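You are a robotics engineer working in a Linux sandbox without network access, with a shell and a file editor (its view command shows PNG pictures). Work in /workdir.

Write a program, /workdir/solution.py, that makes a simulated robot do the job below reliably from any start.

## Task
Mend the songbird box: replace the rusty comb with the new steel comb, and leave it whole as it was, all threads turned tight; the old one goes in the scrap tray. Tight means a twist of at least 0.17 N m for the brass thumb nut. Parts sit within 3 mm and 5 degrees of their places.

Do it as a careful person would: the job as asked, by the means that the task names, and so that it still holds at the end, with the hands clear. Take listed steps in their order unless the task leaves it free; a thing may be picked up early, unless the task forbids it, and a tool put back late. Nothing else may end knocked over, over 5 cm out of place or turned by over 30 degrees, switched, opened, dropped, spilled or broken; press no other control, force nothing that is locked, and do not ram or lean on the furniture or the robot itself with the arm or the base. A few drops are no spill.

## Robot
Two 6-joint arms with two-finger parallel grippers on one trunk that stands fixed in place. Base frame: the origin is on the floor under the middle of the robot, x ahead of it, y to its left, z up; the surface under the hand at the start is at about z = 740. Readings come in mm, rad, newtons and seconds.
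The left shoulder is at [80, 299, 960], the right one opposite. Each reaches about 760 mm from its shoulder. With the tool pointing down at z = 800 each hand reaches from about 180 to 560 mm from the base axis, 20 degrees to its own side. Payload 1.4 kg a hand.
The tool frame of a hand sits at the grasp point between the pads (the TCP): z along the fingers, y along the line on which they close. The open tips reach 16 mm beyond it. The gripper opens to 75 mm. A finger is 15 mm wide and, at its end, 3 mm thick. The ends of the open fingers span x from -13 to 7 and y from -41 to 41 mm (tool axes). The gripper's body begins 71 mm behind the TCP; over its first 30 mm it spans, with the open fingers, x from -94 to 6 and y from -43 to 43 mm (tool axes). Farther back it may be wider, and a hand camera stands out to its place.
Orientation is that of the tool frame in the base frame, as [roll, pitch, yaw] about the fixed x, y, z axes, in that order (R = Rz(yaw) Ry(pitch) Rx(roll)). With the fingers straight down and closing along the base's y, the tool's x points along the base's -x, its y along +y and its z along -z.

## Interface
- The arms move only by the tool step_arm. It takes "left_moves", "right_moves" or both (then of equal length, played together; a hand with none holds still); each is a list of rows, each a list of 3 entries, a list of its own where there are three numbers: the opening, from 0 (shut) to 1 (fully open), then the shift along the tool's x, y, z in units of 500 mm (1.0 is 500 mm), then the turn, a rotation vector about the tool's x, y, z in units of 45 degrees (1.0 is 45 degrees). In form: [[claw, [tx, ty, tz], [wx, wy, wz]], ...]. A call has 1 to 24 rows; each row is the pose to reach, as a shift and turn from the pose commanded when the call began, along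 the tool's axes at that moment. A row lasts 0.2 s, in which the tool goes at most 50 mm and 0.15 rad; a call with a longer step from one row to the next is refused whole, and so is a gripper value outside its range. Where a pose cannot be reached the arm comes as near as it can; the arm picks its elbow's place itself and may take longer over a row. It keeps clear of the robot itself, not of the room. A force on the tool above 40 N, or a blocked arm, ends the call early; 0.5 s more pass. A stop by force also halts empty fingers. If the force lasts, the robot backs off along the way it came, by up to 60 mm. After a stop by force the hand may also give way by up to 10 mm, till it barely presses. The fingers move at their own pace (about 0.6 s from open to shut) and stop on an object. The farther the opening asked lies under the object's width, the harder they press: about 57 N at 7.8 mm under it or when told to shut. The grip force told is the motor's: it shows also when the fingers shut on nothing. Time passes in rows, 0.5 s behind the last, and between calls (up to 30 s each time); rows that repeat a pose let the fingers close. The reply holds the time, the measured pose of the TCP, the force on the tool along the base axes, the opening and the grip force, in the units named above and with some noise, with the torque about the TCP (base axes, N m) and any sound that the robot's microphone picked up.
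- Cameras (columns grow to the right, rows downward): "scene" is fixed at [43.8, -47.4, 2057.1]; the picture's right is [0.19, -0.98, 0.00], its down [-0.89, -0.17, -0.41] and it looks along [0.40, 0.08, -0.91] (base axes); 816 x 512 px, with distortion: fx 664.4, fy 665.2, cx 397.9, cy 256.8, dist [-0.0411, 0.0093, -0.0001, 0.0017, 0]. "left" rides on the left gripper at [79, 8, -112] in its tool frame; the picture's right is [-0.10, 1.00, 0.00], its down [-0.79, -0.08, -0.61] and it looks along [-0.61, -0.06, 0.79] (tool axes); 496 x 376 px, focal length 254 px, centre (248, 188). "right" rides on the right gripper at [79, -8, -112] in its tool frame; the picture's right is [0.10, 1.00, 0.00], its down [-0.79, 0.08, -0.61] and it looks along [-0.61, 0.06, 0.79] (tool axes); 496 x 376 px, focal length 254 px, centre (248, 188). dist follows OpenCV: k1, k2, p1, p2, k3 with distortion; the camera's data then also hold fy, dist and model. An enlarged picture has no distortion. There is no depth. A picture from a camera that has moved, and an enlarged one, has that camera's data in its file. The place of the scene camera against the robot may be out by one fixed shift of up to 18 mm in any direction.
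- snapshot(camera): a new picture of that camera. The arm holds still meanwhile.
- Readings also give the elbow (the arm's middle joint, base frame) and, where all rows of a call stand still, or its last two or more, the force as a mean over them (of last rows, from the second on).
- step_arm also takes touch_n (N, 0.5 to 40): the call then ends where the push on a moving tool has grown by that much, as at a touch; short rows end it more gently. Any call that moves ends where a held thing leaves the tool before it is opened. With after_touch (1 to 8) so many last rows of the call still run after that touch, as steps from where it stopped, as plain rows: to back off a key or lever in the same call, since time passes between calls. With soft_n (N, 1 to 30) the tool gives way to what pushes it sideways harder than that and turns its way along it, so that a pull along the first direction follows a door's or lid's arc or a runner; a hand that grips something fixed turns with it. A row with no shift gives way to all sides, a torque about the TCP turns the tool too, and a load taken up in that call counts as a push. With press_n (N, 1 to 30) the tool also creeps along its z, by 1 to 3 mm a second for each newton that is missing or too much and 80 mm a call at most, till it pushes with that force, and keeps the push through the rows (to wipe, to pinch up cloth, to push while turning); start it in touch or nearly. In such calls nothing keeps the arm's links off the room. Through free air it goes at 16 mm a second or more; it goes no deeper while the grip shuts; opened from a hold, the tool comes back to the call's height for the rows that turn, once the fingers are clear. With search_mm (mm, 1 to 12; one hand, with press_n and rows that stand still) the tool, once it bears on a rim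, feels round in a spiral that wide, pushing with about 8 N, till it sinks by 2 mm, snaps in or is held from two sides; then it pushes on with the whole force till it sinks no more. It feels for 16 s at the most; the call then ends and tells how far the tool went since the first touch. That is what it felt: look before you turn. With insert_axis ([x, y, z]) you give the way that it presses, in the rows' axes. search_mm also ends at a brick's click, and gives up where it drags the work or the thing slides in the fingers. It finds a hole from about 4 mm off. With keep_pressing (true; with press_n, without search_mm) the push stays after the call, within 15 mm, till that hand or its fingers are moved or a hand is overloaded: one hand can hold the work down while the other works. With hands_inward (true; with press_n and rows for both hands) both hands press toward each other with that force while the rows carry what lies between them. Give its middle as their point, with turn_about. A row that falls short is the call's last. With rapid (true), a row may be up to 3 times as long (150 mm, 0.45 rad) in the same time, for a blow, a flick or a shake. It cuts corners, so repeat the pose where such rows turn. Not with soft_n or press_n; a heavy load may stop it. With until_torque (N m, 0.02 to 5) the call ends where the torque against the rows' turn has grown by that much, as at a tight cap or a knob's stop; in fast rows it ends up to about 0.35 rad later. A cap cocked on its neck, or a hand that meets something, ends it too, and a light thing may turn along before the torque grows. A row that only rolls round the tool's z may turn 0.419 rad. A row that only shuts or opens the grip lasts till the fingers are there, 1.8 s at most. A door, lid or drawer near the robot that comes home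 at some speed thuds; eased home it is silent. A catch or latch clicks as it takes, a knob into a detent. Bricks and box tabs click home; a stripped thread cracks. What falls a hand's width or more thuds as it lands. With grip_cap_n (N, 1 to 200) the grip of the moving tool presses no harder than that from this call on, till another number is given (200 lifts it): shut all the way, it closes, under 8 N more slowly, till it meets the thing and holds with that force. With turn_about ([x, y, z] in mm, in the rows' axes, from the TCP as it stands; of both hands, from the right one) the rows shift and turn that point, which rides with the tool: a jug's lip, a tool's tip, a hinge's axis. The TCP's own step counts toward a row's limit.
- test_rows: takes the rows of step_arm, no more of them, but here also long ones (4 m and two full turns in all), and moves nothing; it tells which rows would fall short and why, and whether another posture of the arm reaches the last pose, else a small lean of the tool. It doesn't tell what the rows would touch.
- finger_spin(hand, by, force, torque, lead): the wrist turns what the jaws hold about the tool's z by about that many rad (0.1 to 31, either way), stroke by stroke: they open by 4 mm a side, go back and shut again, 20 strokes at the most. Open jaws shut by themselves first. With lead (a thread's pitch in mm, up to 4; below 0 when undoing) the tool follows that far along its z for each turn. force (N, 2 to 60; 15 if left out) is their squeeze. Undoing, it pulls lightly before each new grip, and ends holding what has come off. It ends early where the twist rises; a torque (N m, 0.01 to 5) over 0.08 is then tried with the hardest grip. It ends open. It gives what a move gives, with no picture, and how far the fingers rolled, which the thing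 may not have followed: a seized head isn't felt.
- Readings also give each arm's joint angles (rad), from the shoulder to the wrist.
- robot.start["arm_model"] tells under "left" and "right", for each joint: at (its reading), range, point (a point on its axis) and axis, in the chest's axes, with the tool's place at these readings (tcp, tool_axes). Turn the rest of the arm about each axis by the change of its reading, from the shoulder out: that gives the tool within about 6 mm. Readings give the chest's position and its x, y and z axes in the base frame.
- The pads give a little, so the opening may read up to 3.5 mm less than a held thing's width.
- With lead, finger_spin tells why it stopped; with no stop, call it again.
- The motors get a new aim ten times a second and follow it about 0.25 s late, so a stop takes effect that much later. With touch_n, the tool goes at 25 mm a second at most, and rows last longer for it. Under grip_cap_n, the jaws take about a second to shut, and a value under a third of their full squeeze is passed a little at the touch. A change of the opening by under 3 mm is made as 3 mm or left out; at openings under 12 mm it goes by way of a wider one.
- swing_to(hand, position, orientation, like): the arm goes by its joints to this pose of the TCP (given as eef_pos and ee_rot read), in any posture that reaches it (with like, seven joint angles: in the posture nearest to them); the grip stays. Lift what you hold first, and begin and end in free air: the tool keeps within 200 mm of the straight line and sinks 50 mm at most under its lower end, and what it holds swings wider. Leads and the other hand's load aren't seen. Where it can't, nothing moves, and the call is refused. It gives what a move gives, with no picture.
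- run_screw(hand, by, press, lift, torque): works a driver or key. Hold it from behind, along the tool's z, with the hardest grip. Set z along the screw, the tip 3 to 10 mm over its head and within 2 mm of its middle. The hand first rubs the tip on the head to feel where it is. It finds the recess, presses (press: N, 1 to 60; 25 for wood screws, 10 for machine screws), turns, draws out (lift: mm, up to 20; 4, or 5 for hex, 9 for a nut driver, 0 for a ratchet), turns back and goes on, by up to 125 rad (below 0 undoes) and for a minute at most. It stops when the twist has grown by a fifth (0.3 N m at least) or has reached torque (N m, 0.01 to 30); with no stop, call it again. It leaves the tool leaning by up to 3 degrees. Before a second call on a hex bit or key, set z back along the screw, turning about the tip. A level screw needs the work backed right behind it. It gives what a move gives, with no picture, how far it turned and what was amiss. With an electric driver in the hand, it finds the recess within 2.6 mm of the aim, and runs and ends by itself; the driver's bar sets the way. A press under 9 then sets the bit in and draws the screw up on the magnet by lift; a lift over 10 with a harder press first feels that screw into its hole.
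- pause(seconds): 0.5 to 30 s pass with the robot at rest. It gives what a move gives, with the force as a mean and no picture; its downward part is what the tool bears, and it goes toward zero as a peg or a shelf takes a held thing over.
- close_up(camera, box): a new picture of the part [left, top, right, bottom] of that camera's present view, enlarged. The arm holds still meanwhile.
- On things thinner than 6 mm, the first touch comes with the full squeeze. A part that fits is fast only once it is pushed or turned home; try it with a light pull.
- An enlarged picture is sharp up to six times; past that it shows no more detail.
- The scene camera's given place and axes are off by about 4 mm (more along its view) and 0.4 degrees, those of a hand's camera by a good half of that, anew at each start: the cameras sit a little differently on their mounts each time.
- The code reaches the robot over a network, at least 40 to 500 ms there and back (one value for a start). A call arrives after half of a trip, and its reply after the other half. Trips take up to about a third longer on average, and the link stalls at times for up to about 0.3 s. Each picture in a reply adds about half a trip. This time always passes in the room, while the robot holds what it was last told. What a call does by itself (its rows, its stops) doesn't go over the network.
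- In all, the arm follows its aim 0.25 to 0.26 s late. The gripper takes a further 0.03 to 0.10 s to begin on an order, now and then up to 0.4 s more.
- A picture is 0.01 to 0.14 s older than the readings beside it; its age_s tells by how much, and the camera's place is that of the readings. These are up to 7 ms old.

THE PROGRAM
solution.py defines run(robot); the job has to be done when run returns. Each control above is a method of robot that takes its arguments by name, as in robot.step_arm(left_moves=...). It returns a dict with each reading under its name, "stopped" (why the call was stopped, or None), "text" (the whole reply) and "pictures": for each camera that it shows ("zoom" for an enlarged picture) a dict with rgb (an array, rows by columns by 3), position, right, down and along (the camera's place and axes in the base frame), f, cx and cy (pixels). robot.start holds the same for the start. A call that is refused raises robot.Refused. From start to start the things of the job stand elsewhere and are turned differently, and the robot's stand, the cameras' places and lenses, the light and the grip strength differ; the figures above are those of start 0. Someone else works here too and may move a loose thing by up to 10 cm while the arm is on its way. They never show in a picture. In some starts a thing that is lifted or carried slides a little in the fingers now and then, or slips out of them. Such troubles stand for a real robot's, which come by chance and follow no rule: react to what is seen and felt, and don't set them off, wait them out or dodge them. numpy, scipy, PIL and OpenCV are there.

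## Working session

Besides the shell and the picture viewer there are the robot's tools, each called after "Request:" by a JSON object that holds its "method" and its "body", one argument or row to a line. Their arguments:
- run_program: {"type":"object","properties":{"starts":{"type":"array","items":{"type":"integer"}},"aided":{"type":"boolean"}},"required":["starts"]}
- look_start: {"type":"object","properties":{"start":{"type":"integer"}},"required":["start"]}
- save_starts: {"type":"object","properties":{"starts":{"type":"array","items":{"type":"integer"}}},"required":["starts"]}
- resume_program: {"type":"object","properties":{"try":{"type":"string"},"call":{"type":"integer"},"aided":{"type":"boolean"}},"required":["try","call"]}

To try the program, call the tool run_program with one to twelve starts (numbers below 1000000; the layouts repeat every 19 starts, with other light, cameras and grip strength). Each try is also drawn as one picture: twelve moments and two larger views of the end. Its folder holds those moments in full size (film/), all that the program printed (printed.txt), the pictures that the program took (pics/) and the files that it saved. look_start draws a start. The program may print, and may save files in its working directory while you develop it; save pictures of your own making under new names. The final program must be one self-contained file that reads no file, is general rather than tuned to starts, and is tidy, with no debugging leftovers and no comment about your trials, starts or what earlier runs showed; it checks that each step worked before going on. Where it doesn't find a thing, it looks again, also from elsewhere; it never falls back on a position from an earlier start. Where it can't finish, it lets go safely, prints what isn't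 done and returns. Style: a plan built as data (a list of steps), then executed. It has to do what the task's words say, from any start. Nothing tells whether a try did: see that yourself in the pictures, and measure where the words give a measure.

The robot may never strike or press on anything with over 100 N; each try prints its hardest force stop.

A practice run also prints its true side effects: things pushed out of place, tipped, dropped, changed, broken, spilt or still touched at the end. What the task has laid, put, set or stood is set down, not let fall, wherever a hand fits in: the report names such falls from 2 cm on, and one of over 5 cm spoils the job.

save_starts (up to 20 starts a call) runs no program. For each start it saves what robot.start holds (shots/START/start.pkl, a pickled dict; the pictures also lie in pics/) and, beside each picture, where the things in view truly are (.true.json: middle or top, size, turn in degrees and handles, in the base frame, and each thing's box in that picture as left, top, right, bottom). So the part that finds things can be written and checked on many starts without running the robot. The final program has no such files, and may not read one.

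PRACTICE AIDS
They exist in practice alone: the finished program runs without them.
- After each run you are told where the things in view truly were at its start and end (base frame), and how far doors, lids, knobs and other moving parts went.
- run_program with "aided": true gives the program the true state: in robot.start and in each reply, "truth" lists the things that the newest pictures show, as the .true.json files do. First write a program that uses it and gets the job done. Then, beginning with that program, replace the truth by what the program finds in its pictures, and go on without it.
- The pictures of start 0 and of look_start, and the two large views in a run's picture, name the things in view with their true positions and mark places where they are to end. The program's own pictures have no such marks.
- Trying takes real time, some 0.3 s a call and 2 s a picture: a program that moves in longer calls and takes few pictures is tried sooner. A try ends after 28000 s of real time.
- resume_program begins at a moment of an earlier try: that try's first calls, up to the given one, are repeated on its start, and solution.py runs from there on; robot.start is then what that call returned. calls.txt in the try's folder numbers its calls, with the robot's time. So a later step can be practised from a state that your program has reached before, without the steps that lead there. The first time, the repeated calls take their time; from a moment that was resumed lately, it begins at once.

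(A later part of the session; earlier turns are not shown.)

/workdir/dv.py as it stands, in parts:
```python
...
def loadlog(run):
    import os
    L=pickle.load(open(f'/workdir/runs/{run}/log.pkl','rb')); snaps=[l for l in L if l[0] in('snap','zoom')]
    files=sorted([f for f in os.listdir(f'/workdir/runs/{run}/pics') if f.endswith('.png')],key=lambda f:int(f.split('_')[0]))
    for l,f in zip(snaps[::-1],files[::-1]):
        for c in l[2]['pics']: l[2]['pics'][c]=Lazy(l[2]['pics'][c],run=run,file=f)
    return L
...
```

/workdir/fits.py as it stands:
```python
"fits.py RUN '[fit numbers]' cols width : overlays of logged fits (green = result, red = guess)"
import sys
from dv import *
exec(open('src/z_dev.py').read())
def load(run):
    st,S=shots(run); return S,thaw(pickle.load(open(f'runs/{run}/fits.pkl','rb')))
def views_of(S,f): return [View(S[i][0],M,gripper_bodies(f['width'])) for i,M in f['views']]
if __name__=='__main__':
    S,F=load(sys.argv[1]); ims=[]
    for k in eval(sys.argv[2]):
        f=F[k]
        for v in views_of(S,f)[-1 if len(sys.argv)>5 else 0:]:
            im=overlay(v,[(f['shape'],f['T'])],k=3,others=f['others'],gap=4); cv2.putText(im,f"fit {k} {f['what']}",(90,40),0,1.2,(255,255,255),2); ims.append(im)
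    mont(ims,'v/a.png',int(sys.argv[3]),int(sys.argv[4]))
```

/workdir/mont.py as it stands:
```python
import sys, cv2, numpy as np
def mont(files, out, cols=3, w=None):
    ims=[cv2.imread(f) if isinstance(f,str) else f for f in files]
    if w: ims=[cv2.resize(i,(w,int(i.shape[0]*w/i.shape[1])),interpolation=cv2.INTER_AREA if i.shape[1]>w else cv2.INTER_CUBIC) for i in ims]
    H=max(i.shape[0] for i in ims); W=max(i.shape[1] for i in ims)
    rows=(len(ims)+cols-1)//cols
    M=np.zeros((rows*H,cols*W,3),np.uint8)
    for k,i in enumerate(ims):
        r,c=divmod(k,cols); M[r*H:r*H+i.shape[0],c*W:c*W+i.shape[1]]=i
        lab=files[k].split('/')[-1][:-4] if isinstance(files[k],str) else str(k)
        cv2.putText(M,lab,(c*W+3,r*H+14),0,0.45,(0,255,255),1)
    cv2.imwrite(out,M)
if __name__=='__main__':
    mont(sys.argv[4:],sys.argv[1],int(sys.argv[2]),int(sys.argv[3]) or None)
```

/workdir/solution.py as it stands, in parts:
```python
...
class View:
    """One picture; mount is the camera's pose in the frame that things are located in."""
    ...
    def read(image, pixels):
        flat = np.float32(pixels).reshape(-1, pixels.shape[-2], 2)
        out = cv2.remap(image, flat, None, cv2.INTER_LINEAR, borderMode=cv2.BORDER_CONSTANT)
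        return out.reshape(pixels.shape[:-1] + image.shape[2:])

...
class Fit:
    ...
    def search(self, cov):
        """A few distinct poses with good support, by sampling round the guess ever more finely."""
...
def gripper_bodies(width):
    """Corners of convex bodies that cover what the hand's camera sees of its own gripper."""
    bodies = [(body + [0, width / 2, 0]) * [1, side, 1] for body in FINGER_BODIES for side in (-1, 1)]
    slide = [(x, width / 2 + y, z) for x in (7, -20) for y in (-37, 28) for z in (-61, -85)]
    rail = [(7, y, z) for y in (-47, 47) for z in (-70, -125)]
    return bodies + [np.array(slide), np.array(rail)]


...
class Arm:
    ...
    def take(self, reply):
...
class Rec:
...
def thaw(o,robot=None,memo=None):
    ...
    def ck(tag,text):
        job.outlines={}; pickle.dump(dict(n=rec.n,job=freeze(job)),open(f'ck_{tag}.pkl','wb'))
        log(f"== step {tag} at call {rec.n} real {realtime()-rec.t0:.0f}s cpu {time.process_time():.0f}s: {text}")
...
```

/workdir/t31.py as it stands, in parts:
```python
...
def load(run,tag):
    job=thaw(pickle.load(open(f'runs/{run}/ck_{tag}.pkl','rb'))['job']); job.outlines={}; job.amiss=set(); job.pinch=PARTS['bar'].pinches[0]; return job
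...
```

```bash
cd /workdir && grep -v "^    guess" runs/034_start14/dbg.txt | cut -c1-170 | head -60; grep "^    guess" runs/034_start14/dbg.txt | head -40
```

```text
== step 12r456 at call 456 real 0s cpu 1s: recover
#457 2r  t=672 p=[521.2, 244.1, 844.8] F=[0.9, 0.7, -0.6] Tz=-0.03 w=0.0 
#458 3r  t=674 p=[521.5, 243.5, 846.6] F=[-1.9, 0.6, -0.2] Tz=-0.01 w=28.0 
#459 9r  t=676 p=[520.0, 244.1, 901.2] F=[-6.6, 0.1, -2.9] Tz=-0.01 w=28.0 
#460 12r  t=679 p=[496.9, 265.3, 879.6] F=[1.8, -0.2, -0.2] Tz=0.01 w=28.0 
  sight box fit0 pic[0, 1] share=0.51 n=1826 d=[-0.01  1.18  0.49  0.08  0.05  0.23]
    gauge bar share 0.66 n 371 [ -3.11  -0.15 -10.18  -6.74   0.25  -0.28]
#463 10r  t=683 p=[487.2, 294.1, 948.1] F=[-1.4, -0.5, -1.0] Tz=0.02 w=0.0 
  sight box fit1 pic[2] share=0.53 n=966 d=[ 0.03 -1.04  0.09  0.08 -0.04 -0.02]
    grain 0.020 of 2
  sight box fit2 pic[4] share=0.50 n=1592 d=[-0.51  0.07  0.03  0.07  0.08 -0.11]
#467 17r  t=698 p=[484.7, 209.0, 888.1] F=[2.9, -0.3, 0.9] Tz=-0.02 w=0.0 
  sight box fit3 pic[5] share=0.52 n=1438 d=[-0.49 -0.46 -0.1   0.02  0.12  0.04]
  sight bar fit4 pic[5] share=0.75 n=278 d=[ 0.74  2.35  0.25  0.48 -1.58  0.5 ]
== step 12 at call 468 real 42s cpu 18s: put the bar on
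  righting_grasp -> ('(479,219,807,38|146)', 8.2, 13) 0.1s
#469 19r  t=707 p=[470.1, 218.3, 845.0] F=[0.9, 0.3, -1.1] Tz=0.06 w=21.0 
    grain 0.023 of 2
  sight bar fit5 pic[7] share=0.23 n=371 d=[-2.19 -1.36  5.3  -0.51  0.    0.05]
!! TROUBLE put the bar on the bar is not where it was 
== step 12r471 at call 471 real 50s cpu 19s: recover
#472 2r  t=708 p=[469.0, 217.6, 844.2] F=[-0.2, 0.7, -0.3] Tz=0.05 w=21.0 
#473 3r  t=709 p=[468.8, 217.6, 844.1] F=[-0.4, 0.0, -0.1] Tz=0.0 w=31.8 
#474 9r  t=712 p=[466.7, 217.5, 900.4] F=[0.5, -0.1, -0.2] Tz=-0.03 w=31.8 
#475 17r  t=716 p=[487.4, 291.9, 949.1] F=[-1.5, -0.4, -1.0] Tz=-0.02 w=0.0 
  sight box fit6 pic[8] share=0.53 n=968 d=[ 0.74 -0.61  0.02  0.13 -0.12  0.03]
    grain 0.021 of 2
  sight box fit7 pic[10] share=0.49 n=1584 d=[-0.53  0.26  0.26  0.06  0.11 -0.07]
#479 17r  t=731 p=[484.8, 224.5, 889.1] F=[1.4, 0.3, 0.8] Tz=0.0 w=0.0 
  sight box fit8 pic[11] share=0.50 n=1325 d=[-0.61 -0.43 -0.46  0.1   0.12  0.04]
  sight bar fit9 pic[11] share=0.65 n=229 d=[ -7.3   -1.19   5.5  -25.98   3.26  -2.72]
  righting_grasp -> ('(500,221,809,81|141)', 15, 13) 0.2s
#481 11r  t=738 p=[491.3, 220.4, 851.3] F=[-1.7, 0.9, 0.4] Tz=-0.01 w=28.0 
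  sight bar fit10 pic[12] share=0.33 n=405 d=[ 1.91 -2.76 -4.53 -2.25 -1.16  0.05]
#483 5r  t=740 p=[491.3, 220.2, 816.3] F=[-0.2, -0.3, 0.9] Tz=0.0 w=28.0 
  sight bar fit11 pic[13] share=0.25 n=445 d=[-0.27  0.02  0.11  0.28 -0.07 -0.01]
!! TROUBLE put the bar on the bar is not where it was 
== step 12r484 at call 484 real 95s cpu 35s: recover
#485 2r  t=741 p=[490.7, 219.6, 816.2] F=[-0.5, 0.5, 0.1] Tz=-0.01 w=28.0 
#486 3r  t=742 p=[490.6, 219.5, 816.2] F=[1.5, -0.2, -0.4] Tz=-0.03 w=38.8 
#487 9r  t=745 p=[489.9, 219.6, 871.6] F=[-0.3, 0.0, -0.4] Tz=-0.03 w=38.8 
#488 9r  t=747 p=[497.3, 266.9, 880.7] F=[-0.4, 0.3, -0.8] Tz=0.04 w=38.8 
  sight box fit12 pic[14, 15] share=0.51 n=1811 d=[0.32 0.64 0.74 0.04 0.09 0.22]
    gauge bar share 0.66 n 368 [ -2.51  -0.09 -10.3   -6.69  -0.5    0.07]
#491 10r  t=751 p=[487.3, 294.0, 949.4] F=[-2.3, -0.6, -0.7] Tz=0.02 w=0.0 
  sight box fit13 pic[16] share=0.52 n=967 d=[ 0.2  -0.27 -0.5   0.12 -0.01 -0.03]
  sight box fit14 pic[17] share=0.48 n=1587 d=[-0.39  0.22  0.28  0.05  0.07 -0.09]
#494 17r  t=766 p=[482.4, 223.2, 886.1] F=[2.7, -0.2, 0.5] Tz=-0.02 w=0.0 
  sight box fit15 pic[18] share=0.50 n=1339 d=[-0.36 -0.44 -0.18  0.1   0.06  0.07]
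  sight bar fit16 pic[18] share=0.66 n=230 d=[ -7.15  -0.97   4.91 -25.44   2.88  -2.56]
  righting_grasp -> ('(500,222,809,80|141)', 15, 13) 0.2s
#496 11r  t=773 p=[491.6, 220.0, 850.2] F=[0.4, 0.1, 0.2] Tz=-0.01 w=28.0 
  sight bar fit17 pic[19] share=0.31 n=419 d=[-0.41 -1.97 -2.   -0.38 -0.2   0.26]
#498 5r  t=775 p=[490.3, 218.3, 821.3] F=[-0.7, 0.4, 1.1] Tz=-0.03 w=28.0 
  sight bar fit18 pic[20] share=0.24 n=447 d=[-0.22 -0.83  0.49  0.17  0.05 -0.17]
!! TROUBLE put the bar on the bar is not where it was 
== step 12r499 at call 499 real 142s cpu 53s: recover
#500 2r  t=776 p=[489.0, 217.3, 821.6] F=[1.3, -0.6, -1.3] Tz=0.0 w=28.0 
#501 3r  t=778 p=[489.0, 217.2, 821.3] F=[1.0, -0.2, -0.4] Tz=0.01 w=38.8 
#502 9r  t=780 p=[487.1, 216.7, 877.5] F=[1.0, 0.1, -0.8] Tz=0.0 w=38.8 
    guess False (537,212,781,-180|120) -> (538,216,779,164|127) 0.26 -1 56
    guess False (541,200,777,-4|60) -> (537,208,771,-2|56) 0.25 5 33
    guess False (534,213,781,-180|120) -> (540,201,791,174|123) 0.27 5 161
    guess False (531,224,795,-180|120) -> (535,224,796,-179|121) 0.46 34 243
    guess False (534,214,791,-4|60) -> (536,218,791,-10|50) 0.57 26 247
    guess False (537,193,781,173|120) -> (535,198,778,159|124) 0.21 2 39
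    guess False (530,232,791,4|60) -> (533,232,790,2|52) 0.67 19 150
    guess False (527,234,809,-180|120) -> (527,238,813,-176|125) 0.52 45 265
    guess False (537,203,795,173|120) -> (538,208,792,-169|131) 0.51 23 218
    guess False (536,218,791,-10|50) -> (534,211,785,-1|45) 0.46 22 194
    guess False (491,219,777,88|60) -> (488,231,781,75|65) 0.49 31 247
    guess False (499,195,781,-95|120) -> (499,194,782,-89|121) 0.51 23 188
    guess False (499,223,781,-88|120) -> (496,235,787,-74|117) 0.44 33 245
    guess False (484,174,791,88|60) -> (483,187,791,89|60) 0.40 15 276
    guess False (494,233,777,95|60) -> (492,231,775,93|61) 0.29 5 163
    guess False (492,216,795,-88|120) -> (490,215,797,-90|120) 0.67 30 278
    guess False (492,191,795,-95|120) -> (490,192,797,-90|120) 0.68 31 284
    guess False (484,235,777,109|60) -> (491,227,778,98|63) 0.50 20 202
    guess False (537,213,781,-180|120) -> (533,211,781,-175|120) 0.46 21 104
    guess False (542,200,777,-4|60) -> (537,207,771,-3|58) 0.31 5 34
    guess False (534,213,781,-180|120) -> (539,205,789,-174|122) 0.45 18 139
    guess False (531,224,795,-180|120) -> (530,224,796,-179|121) 0.49 36 245
    guess False (535,214,791,-4|60) -> (535,216,788,-18|50) 0.54 24 214
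    guess False (531,232,791,4|60) -> (532,233,791,1|52) 0.71 22 160
    guess False (527,234,809,-180|120) -> (527,236,811,-174|124) 0.52 35 261
    guess False (541,193,781,173|120) -> (536,199,777,162|124) 0.27 3 36
    guess False (527,242,805,4|60) -> (528,243,805,-5|52) 0.58 21 215
    guess False (532,233,791,1|52) -> (525,228,793,-0|26) 0.55 44 229
    guess False (491,220,777,88|60) -> (490,221,780,91|60) 0.67 27 240
    guess False (499,220,781,-88|120) -> (498,221,784,-92|120) 0.65 26 224
    guess False (530,233,792,-180|90) -> (529,217,793,-170|86) 0.50 18 172
    guess False (484,189,791,88|60) -> (483,196,790,91|62) 0.45 22 267
    guess False (530,242,792,4|90) -> (532,226,793,-2|95) 0.48 17 183
    guess False (492,188,795,-95|120) -> (491,196,795,-95|119) 0.44 21 269
    guess False (495,233,777,95|60) -> (492,224,773,92|60) 0.50 25 178
    guess False (481,236,777,109|60) -> (489,233,781,99|59) 0.44 19 162
    guess False (537,214,781,-180|120) -> (538,218,780,164|127) 0.19 -1 46
    guess False (542,202,777,-4|60) -> (538,209,772,-1|57) 0.21 6 28
    guess False (535,215,781,-180|120) -> (541,207,791,178|116) 0.27 8 142
    guess False (531,226,795,-180|120) -> (531,226,796,-177|121) 0.45 33 225
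```

```bash
cd /workdir && python fits.py 034_start14 "[1,2,3,4,9,10]" 3 620
```

```text
(no output)
```

View /workdir/v/a.png

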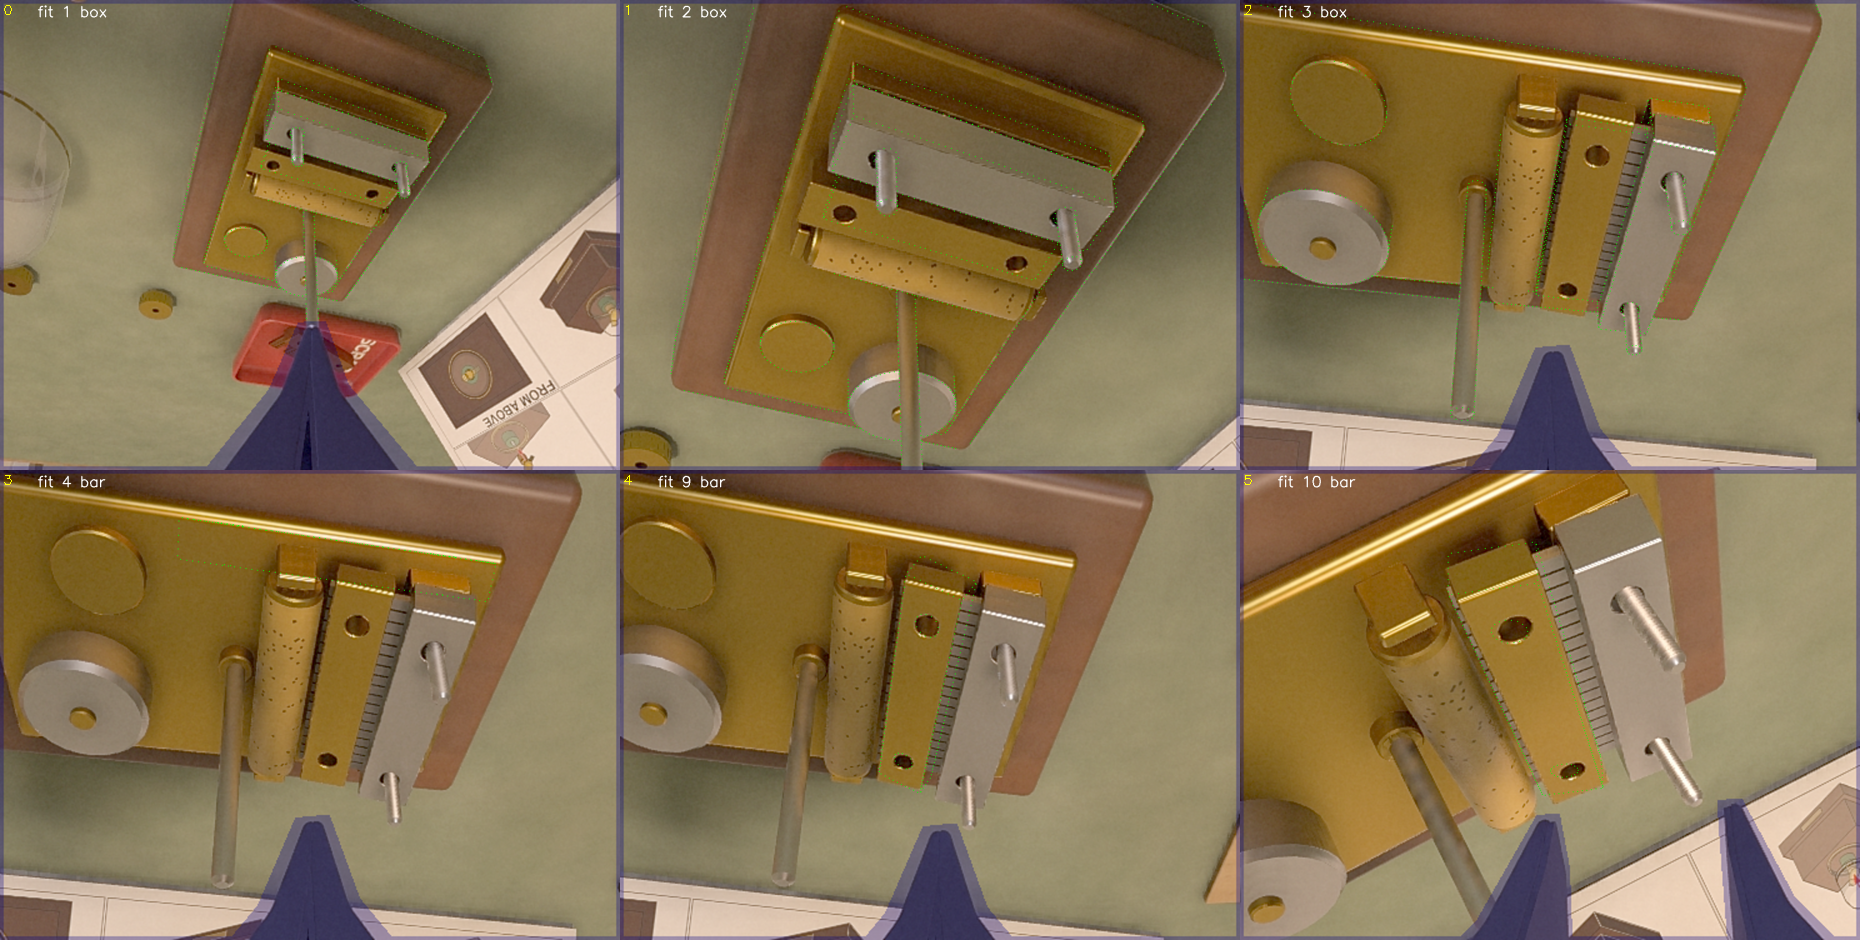

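```bash
cd /workdir && grep -l "LET FALL" runs/0{27,28,29,30,31}*/dbg.txt | while read f; do grep -H "FOUND" $f | awk -F'[(,|]' '$4>765' | cut -c1-200; done | head -30; cat t26.py | head -60
```

```text
runs/030_start4/dbg.txt:!! FOUND bird (480,212,844,26|90) mid [462. 200. 845.] [('yellow bird', [450.0, 204.0, 845.0], -47.0, 90)]
runs/030_start4/dbg.txt:!! FOUND bird (479,212,844,25|90) mid [461. 201. 845.] [('yellow bird', [450.0, 204.0, 845.0], -47.0, 90)]
runs/030_start4/dbg.txt:!! FOUND bird (479,212,845,25|90) mid [461. 201. 846.] [('yellow bird', [450.0, 204.0, 845.0], -47.0, 90)]
runs/030_start5/dbg.txt:!! FOUND cover (460,169,795,8|20) mid [460. 154. 834.] [('walnut cover', [463.0, 158.0, 833.0], -81.0, 20)]
runs/030_start6/dbg.txt:!! FOUND far nut (527,179,789,-0|20) mid [528. 177. 796.] [('walnut cover', [405.0, 358.0, 782.0], -80.0, 0), ('brass thumb nu', [540.0, 176.0, 793.0], 19.0, 20)]
runs/030_start7/dbg.txt:!! FOUND dome (281,-64,796,-102|109) mid [290. -19. 780.] [('clear dome', [296.0, -25.0, 777.0], -118.0, 108)]
runs/030_start7/dbg.txt:!! FOUND dome (263,-62,791,-109|107) mid [281. -19. 777.] [('clear dome', [285.0, -23.0, 776.0], -72.0, 107)]
runs/030_start7/dbg.txt:!! FOUND cover (500,119,795,-13|19) mid [494. 106. 835.] [('walnut cover', [502.0, 103.0, 834.0], -102.0, 20)]
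"identify on logged true sights of upright lying parts (first look of each approach / after set-down)"
import sys,glob,os,re
os.environ['OMP_NUM_THREADS']=os.environ['OPENBLAS_NUM_THREADS']='1'
sys.path.insert(0,'.')
import solution as S
from solution import *
import dv
cv2.setNumThreads(1)
S.log=lambda *a:None
def go(run):
    out=[]; d='runs/'+run
    if not os.path.exists(d+'/fits.pkl'): return []
    L=pickle.load(open(d+'/log.pkl','rb')); T=open(d+'/dbg.txt').read(); calls={a:int(b) for a,b in re.findall(r'== step (\S+) at call (\d+)',T)}; order=list(calls)
    for tag,name in (('11','steel comb'),('12','bar'),('13','far nut'),('14','near nut'),('16','bird'),('15','cover'),('17','dome')):
        if tag not in calls or order.index(tag)+1>=len(order) or 'r' in order[order.index(tag)+1]: continue
        job=thaw(pickle.load(open(d+f'/ck_{tag}.pkl','rb'))['job']); arm=job.arm; job.outlines={}; was=job.where(name); job.lose(name,was[:3,3])
        for i in range(calls[tag]+1,calls[tag]+12):
            n,kw,r,_=L[i]
            if n=='step_arm': arm.take(r)
            else:
                p=dv.Lazy(list(r['pics'].values())[0],run=run); view=View(p,arm.mount,gripper_bodies(arm.width)); arm.close_up=lambda *a:view
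                f=job.identify(name,level(*was[:2,3]+5,TABLE)); W=f and arm.T@f.T
                out.append((name,run,f and round(f.merit,2),txt(was),f and txt(W),f and bool(np.linalg.norm(W[:3,3]-was[:3,3])<8 and lean(inv(was)@W)<8 and abs(wrap(heading(inv(was)@W),PARTS[name].symmetry or 1))<10))); break
    return out
if __name__=='__main__':
    import multiprocessing as mp
    with mp.Pool(2) as P: R=[x for o in P.map(go,[d[5:] for d in sorted(glob.glob('runs/02[56]_start*'))],1) for x in o]
    for n in PARTS:
        r=[x for x in R if x[0]==n]
        if r: print(n,len(r),'ok',sum(bool(x[-1]) for x in r),np.percentile([x[2] for x in r if x[-1]],[0,10,50,100]).round(2)); [print('   ',*x[1:]) for x in r if not x[-1]]grep: runs/027*/dbg.txt: No such file or directory
grep: runs/029*/dbg.txt: No such file or directory
grep: runs/031*/dbg.txt: No such file or directory
```

```bash
cd /workdir && cat > t45.py <<'E'
"offline on-box search: case(run,tag,call) -> job with the arm as at that picture"
import sys,glob,os,re,time
os.environ['OMP_NUM_THREADS']=os.environ['OPENBLAS_NUM_THREADS']='1'
sys.path.insert(0,'.')
import solution as S
from solution import *
import dv
cv2.setNumThreads(1)
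S.log=lambda *a:None
def calls(run):
    L=dv.loadlog(run); T=open(f'runs/{run}/dbg.txt').read(); n0=int(re.search(r'at call (\d+)',T)[1]); return L,n0
def case(run,tag,call,name=None):
    L,n0=calls(run); ck=pickle.load(open(f'runs/{run}/ck_{tag}.pkl','rb')); job=thaw(ck['job']); job.outlines={}; job.balked=False; arm=job.arm
    for i in range(ck['n']+1,call):
        if L[i-n0][0]=='step_arm': arm.take(L[i-n0][2])
    p=list(L[call-n0][2]['pics'].values())[0]; p['rgb']=p['rgb']
    arm.close_up=lambda *a:View(p,arm.mount,gripper_bodies(arm.width)); arm.view=arm.close_up
    return job,p
def listing(run,a,b):
    L,n0=calls(run); out=[]
    for i in range(a,b):
        n,kw,r,_=L[i-n0]
        out.append(f"{i}:{'go' if n=='step_arm' else int(list(r['pics'].values())[0]['f'])}")
    print(run,*out)
if __name__=='__main__':
    listing('034_start14',457,500); listing('033_start15',503,560); listing('033_start12',481,490); listing('033_start17',451,460)
E
python t45.py; grep -nE "== step [0-9]+r|LET FALL|FOUND" runs/030_start{4,5,6,7}/dbg.txt | cut -c1-150
```

```text
034_start14 457:go 458:go 459:go 460:go 461:253 462:745 463:go 464:440 465:762 466:762 467:go 468:578 469:go 470:635 471:635 472:go 473:go 474:go 475:go 476:439 477:757 478:757 479:go 480:574 481:go 482:691 483:go 484:676 485:go 486:go 487:go 488:go 489:253 490:751 491:go 492:441 493:762 494:go 495:574 496:go 497:696 498:go 499:686
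033_start15 503:go 504:go 505:go 506:go 507:253 508:253 509:253 510:723 511:723 512:723 513:go 514:447 515:447 516:447 517:627 518:627 519:627 520:686 521:686 522:686 523:536 524:536 525:536 526:551 527:551 528:551 529:973 530:973 531:1048 532:1048 533:go 534:554 535:554 536:go 537:451 538:451 539:451 540:623 541:623 542:623 543:671 544:671 545:524 546:524 547:717 548:717 549:717 550:626 551:626 552:626 553:786 554:786 555:go 556:558 557:558 558:558 559:go
033_start12 481:go 482:go 483:go 484:go 485:445 486:667 487:go 488:580 489:go
033_start17 451:go 452:go 453:go 454:go 455:253 456:253 457:751 458:751 459:751
runs/030_start4/dbg.txt:67:!! FOUND steel comb (523,388,740,135|0) mid [531. 396. 747.] [('steel comb', [519.0, 401.0, 752.0], 47.0, 0)]
runs/030_start4/dbg.txt:125:!! LET FALL bird (477,225,896,-0|1)
runs/030_start4/dbg.txt:129:== step 5r76 at call 76 real 224s cpu 24s: recover
runs/030_start4/dbg.txt:154:!! FOUND bird (480,212,844,26|90) mid [462. 200. 845.] [('yellow bird', [450.0, 204.0, 845.0], -47.0, 90)]
runs/030_start4/dbg.txt:156:== step 5r84 at call 84 real 257s cpu 35s: recover
runs/030_start4/dbg.txt:186:!! FOUND bird (479,212,844,25|90) mid [461. 201. 845.] [('yellow bird', [450.0, 204.0, 845.0], -47.0, 90)]
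runs/030_start4/dbg.txt:188:== step 5r97 at call 97 real 303s cpu 48s: recover
runs/030_start4/dbg.txt:218:!! FOUND bird (479,212,845,25|90) mid [461. 201. 846.] [('yellow bird', [450.0, 204.0, 845.0], -47.0, 90)]
runs/030_start4/dbg.txt:284:!! FOUND bird (335,302,750,106|93) mid [334. 281. 749.] [('yellow bird', [322.0, 283.0, 748.0], 7.0, 95)]
runs/030_start4/dbg.txt:305:== step 5r154 at call 154 real 548s cpu 93s: recover
runs/030_start4/dbg.txt:355:!! FOUND bird (375,400,750,56|91) mid [365. 381. 751.] [('yellow bird', [354.0, 387.0, 750.0], -18.0, 91)]
runs/030_start4/dbg.txt:415:!! FOUND bird (373,390,750,54|91) mid [363. 372. 751.] [('yellow bird', [351.0, 377.0, 750.0], -19.0, 91)]
runs/030_start4/dbg.txt:480:!! FOUND bird (346,243,740,111|0) mid [342. 241. 761.] [('yellow bird', [330.0, 244.0, 760.0], 23.0, 0)]
runs/030_start4/dbg.txt:918:!! LET FALL far nut (350,379,791,-73|1)
runs/030_start4/dbg.txt:922:== step 13r607 at call 607 real 2102s cpu 196s: recover
runs/030_start4/dbg.txt:1048:!! FOUND far nut (350,380,740,-0|0) mid [350. 380. 747.] [('walnut cover', [331.0, -55.0, 782.0], -142.0, 0), ('brass thu
runs/030_start4/dbg.txt:1141:!! LET FALL near nut (348,238,780,-102|0)
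runs/030_start4/dbg.txt:1145:== step 14r705 at call 705 real 2511s cpu 223s: recover
runs/030_start4/dbg.txt:1271:!! FOUND near nut (320,215,754,-163|180) mid [320. 215. 747.] [('walnut cover', [331.0, -55.0, 782.0], -142.0, 0), ('bras
runs/030_start4/dbg.txt:1417:!! FOUND near nut (346,396,752,78|90) mid [344. 389. 752.] [('walnut cover', [331.0, -55.0, 782.0], -142.0, 0), ('brass t
runs/030_start4/dbg.txt:1532:== step 15r851 at call 851 real 3132s cpu 272s: recover
runs/030_start4/dbg.txt:1573:!! FOUND cover (339,-119,740,-50|0) mid [ 339. -119.  782.] [('walnut cover', [328.0, -116.0, 782.0], -140.0, 0)]
runs/030_start5/dbg.txt:47:!! FOUND steel comb (591,410,740,79|0) mid [603. 408. 747.] [('steel comb', [610.0, 407.0, 752.0], -10.0, 0)]
runs/030_start5/dbg.txt:132:!! LET FALL cover (454,171,900,0|4)
runs/030_start5/dbg.txt:136:== step 6r96 at call 96 real 249s cpu 20s: recover
runs/030_start5/dbg.txt:217:!! FOUND cover (460,169,795,8|20) mid [460. 154. 834.] [('walnut cover', [463.0, 158.0, 833.0], -81.0, 20)]
runs/030_start5/dbg.txt:577:!! LET FALL far nut (383,310,775,-144|0)
runs/030_start5/dbg.txt:581:== step 13r432 at call 432 real 1297s cpu 76s: recover
runs/030_start5/dbg.txt:622:!! FOUND far nut (382,312,740,-0|0) mid [382. 312. 747.] [('walnut cover', [351.0, -54.0, 782.0], -172.0, 0), ('brass thum
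runs/030_start5/dbg.txt:720:!! LET FALL near nut (343,240,812,-161|0)
runs/030_start5/dbg.txt:724:== step 14r530 at call 530 real 1656s cpu 92s: recover
runs/030_start5/dbg.txt:765:!! FOUND near nut (342,238,740,-0|0) mid [342. 238. 747.] [('walnut cover', [351.0, -54.0, 782.0], -172.0, 0), ('brass thu
runs/030_start6/dbg.txt:199:!! FOUND steel comb (583,336,747,-126|2) mid [573. 343. 754.] [('steel comb', [581.0, 341.0, 752.0], 143.0, 0)]
runs/030_start6/dbg.txt:451:== step 3r138 at call 138 real 350s cpu 68s: recover
runs/030_start6/dbg.txt:737:!! LET FALL near nut (470,-29,774,-129|0)
runs/030_start6/dbg.txt:741:== step 7r363 at call 363 real 966s cpu 104s: recover
runs/030_start6/dbg.txt:1806:!! FOUND near nut (456,2,755,-139|178) mid [456.   2. 748.] [('walnut cover', [405.0, 358.0, 782.0], -80.0, 0), ('brass t
runs/030_start6/dbg.txt:1957:!! FOUND near nut (481,532,752,-60|90) mid [477. 538. 752.] [('walnut cover', [405.0, 358.0, 782.0], -80.0, 0), ('brass t
runs/030_start6/dbg.txt:2112:!! LET FALL far nut (531,176,855,0|1)
runs/030_start6/dbg.txt:2116:== step 8r642 at call 642 real 1857s cpu 282s: recover
runs/030_start6/dbg.txt:3235:!! FOUND far nut (527,179,789,-0|20) mid [528. 177. 796.] [('walnut cover', [405.0, 358.0, 782.0], -80.0, 0), ('brass thu
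runs/030_start6/dbg.txt:3401:== step 11r925 at call 925 real 2598s cpu 482s: recover
runs/030_start6/dbg.txt:3410:== step 11r932 at call 932 real 2607s cpu 482s: recover
runs/030_start6/dbg.txt:3419:== step 11r939 at call 939 real 2615s cpu 483s: recover
runs/030_start6/dbg.txt:3428:== step 11r946 at call 946 real 2623s cpu 483s: recover
runs/030_start6/dbg.txt:3437:== step 11r953 at call 953 real 2631s cpu 483s: recover
runs/030_start7/dbg.txt:47:!! FOUND steel comb (601,393,740,24|0) mid [606. 382. 747.] [('steel comb', [611.0, 379.0, 752.0], -68.0, 0)]
runs/030_start7/dbg.txt:81:== step 4r43 at call 43 real 133s cpu 16s: recover
runs/030_start7/dbg.txt:206:!! FOUND dome (281,-64,796,-102|109) mid [290. -19. 780.] [('clear dome', [296.0, -25.0, 777.0], -118.0, 108)]
runs/030_start7/dbg.txt:214:== step 4r61 at call 61 real 191s cpu 29s: recover
runs/030_start7/dbg.txt:340:!! FOUND dome (263,-62,791,-109|107) mid [281. -19. 777.] [('clear dome', [285.0, -23.0, 776.0], -72.0, 107)]
runs/030_start7/dbg.txt:402:!! FOUND dome (344,83,740,0|1) mid [345.  83. 788.] [('clear dome', [351.0, 77.0, 788.0], 39.0, 0)]
runs/030_start7/dbg.txt:479:!! LET FALL cover (479,114,887,0|3)
runs/030_start7/dbg.txt:483:== step 6r170 at call 170 real 516s cpu 55s: recover
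runs/030_start7/dbg.txt:561:!! FOUND cover (500,119,795,-13|19) mid [494. 106. 835.] [('walnut cover', [502.0, 103.0, 834.0], -102.0, 20)]
runs/030_start7/dbg.txt:893:== step 12r474 at call 474 real 1641s cpu 116s: recover
runs/030_start7/dbg.txt:934:!! FOUND bar (438,464,740,7|0) mid [438. 464. 745.] [('clamp bar', [449.0, 459.0, 744.0], -84.0, 0)]
runs/030_start7/dbg.txt:1138:!! LET FALL near nut (445,261,785,-89|1)
runs/030_start7/dbg.txt:1142:== step 14r655 at call 655 real 2303s cpu 144s: recover
runs/030_start7/dbg.txt:1268:!! FOUND near nut (444,261,740,-0|0) mid [444. 261. 747.] [('walnut cover', [326.0, -62.0, 782.0], -145.0, 0), ('brass th
runs/030_start7/dbg.txt:1498:== step 17r864 at call 864 real 3153s cpu 183s: recover
runs/030_start7/dbg.txt:1539:!! FOUND dome (301,155,740,0|1) mid [302. 155. 789.] [('clear dome', [313.0, 152.0, 788.0], 40.0, 0)]
runs/030_start7/dbg.txt:1555:!! LET FALL dome (331,155,795,0|2)
runs/030_start7/dbg.txt:1559:== step 17r889 at call 889 real 3208s cpu 188s: recover
runs/030_start7/dbg.txt:1600:!! FOUND dome (295,168,740,0|1) mid [295. 169. 788.] [('clear dome', [306.0, 166.0, 788.0], 41.0, 0)]
```

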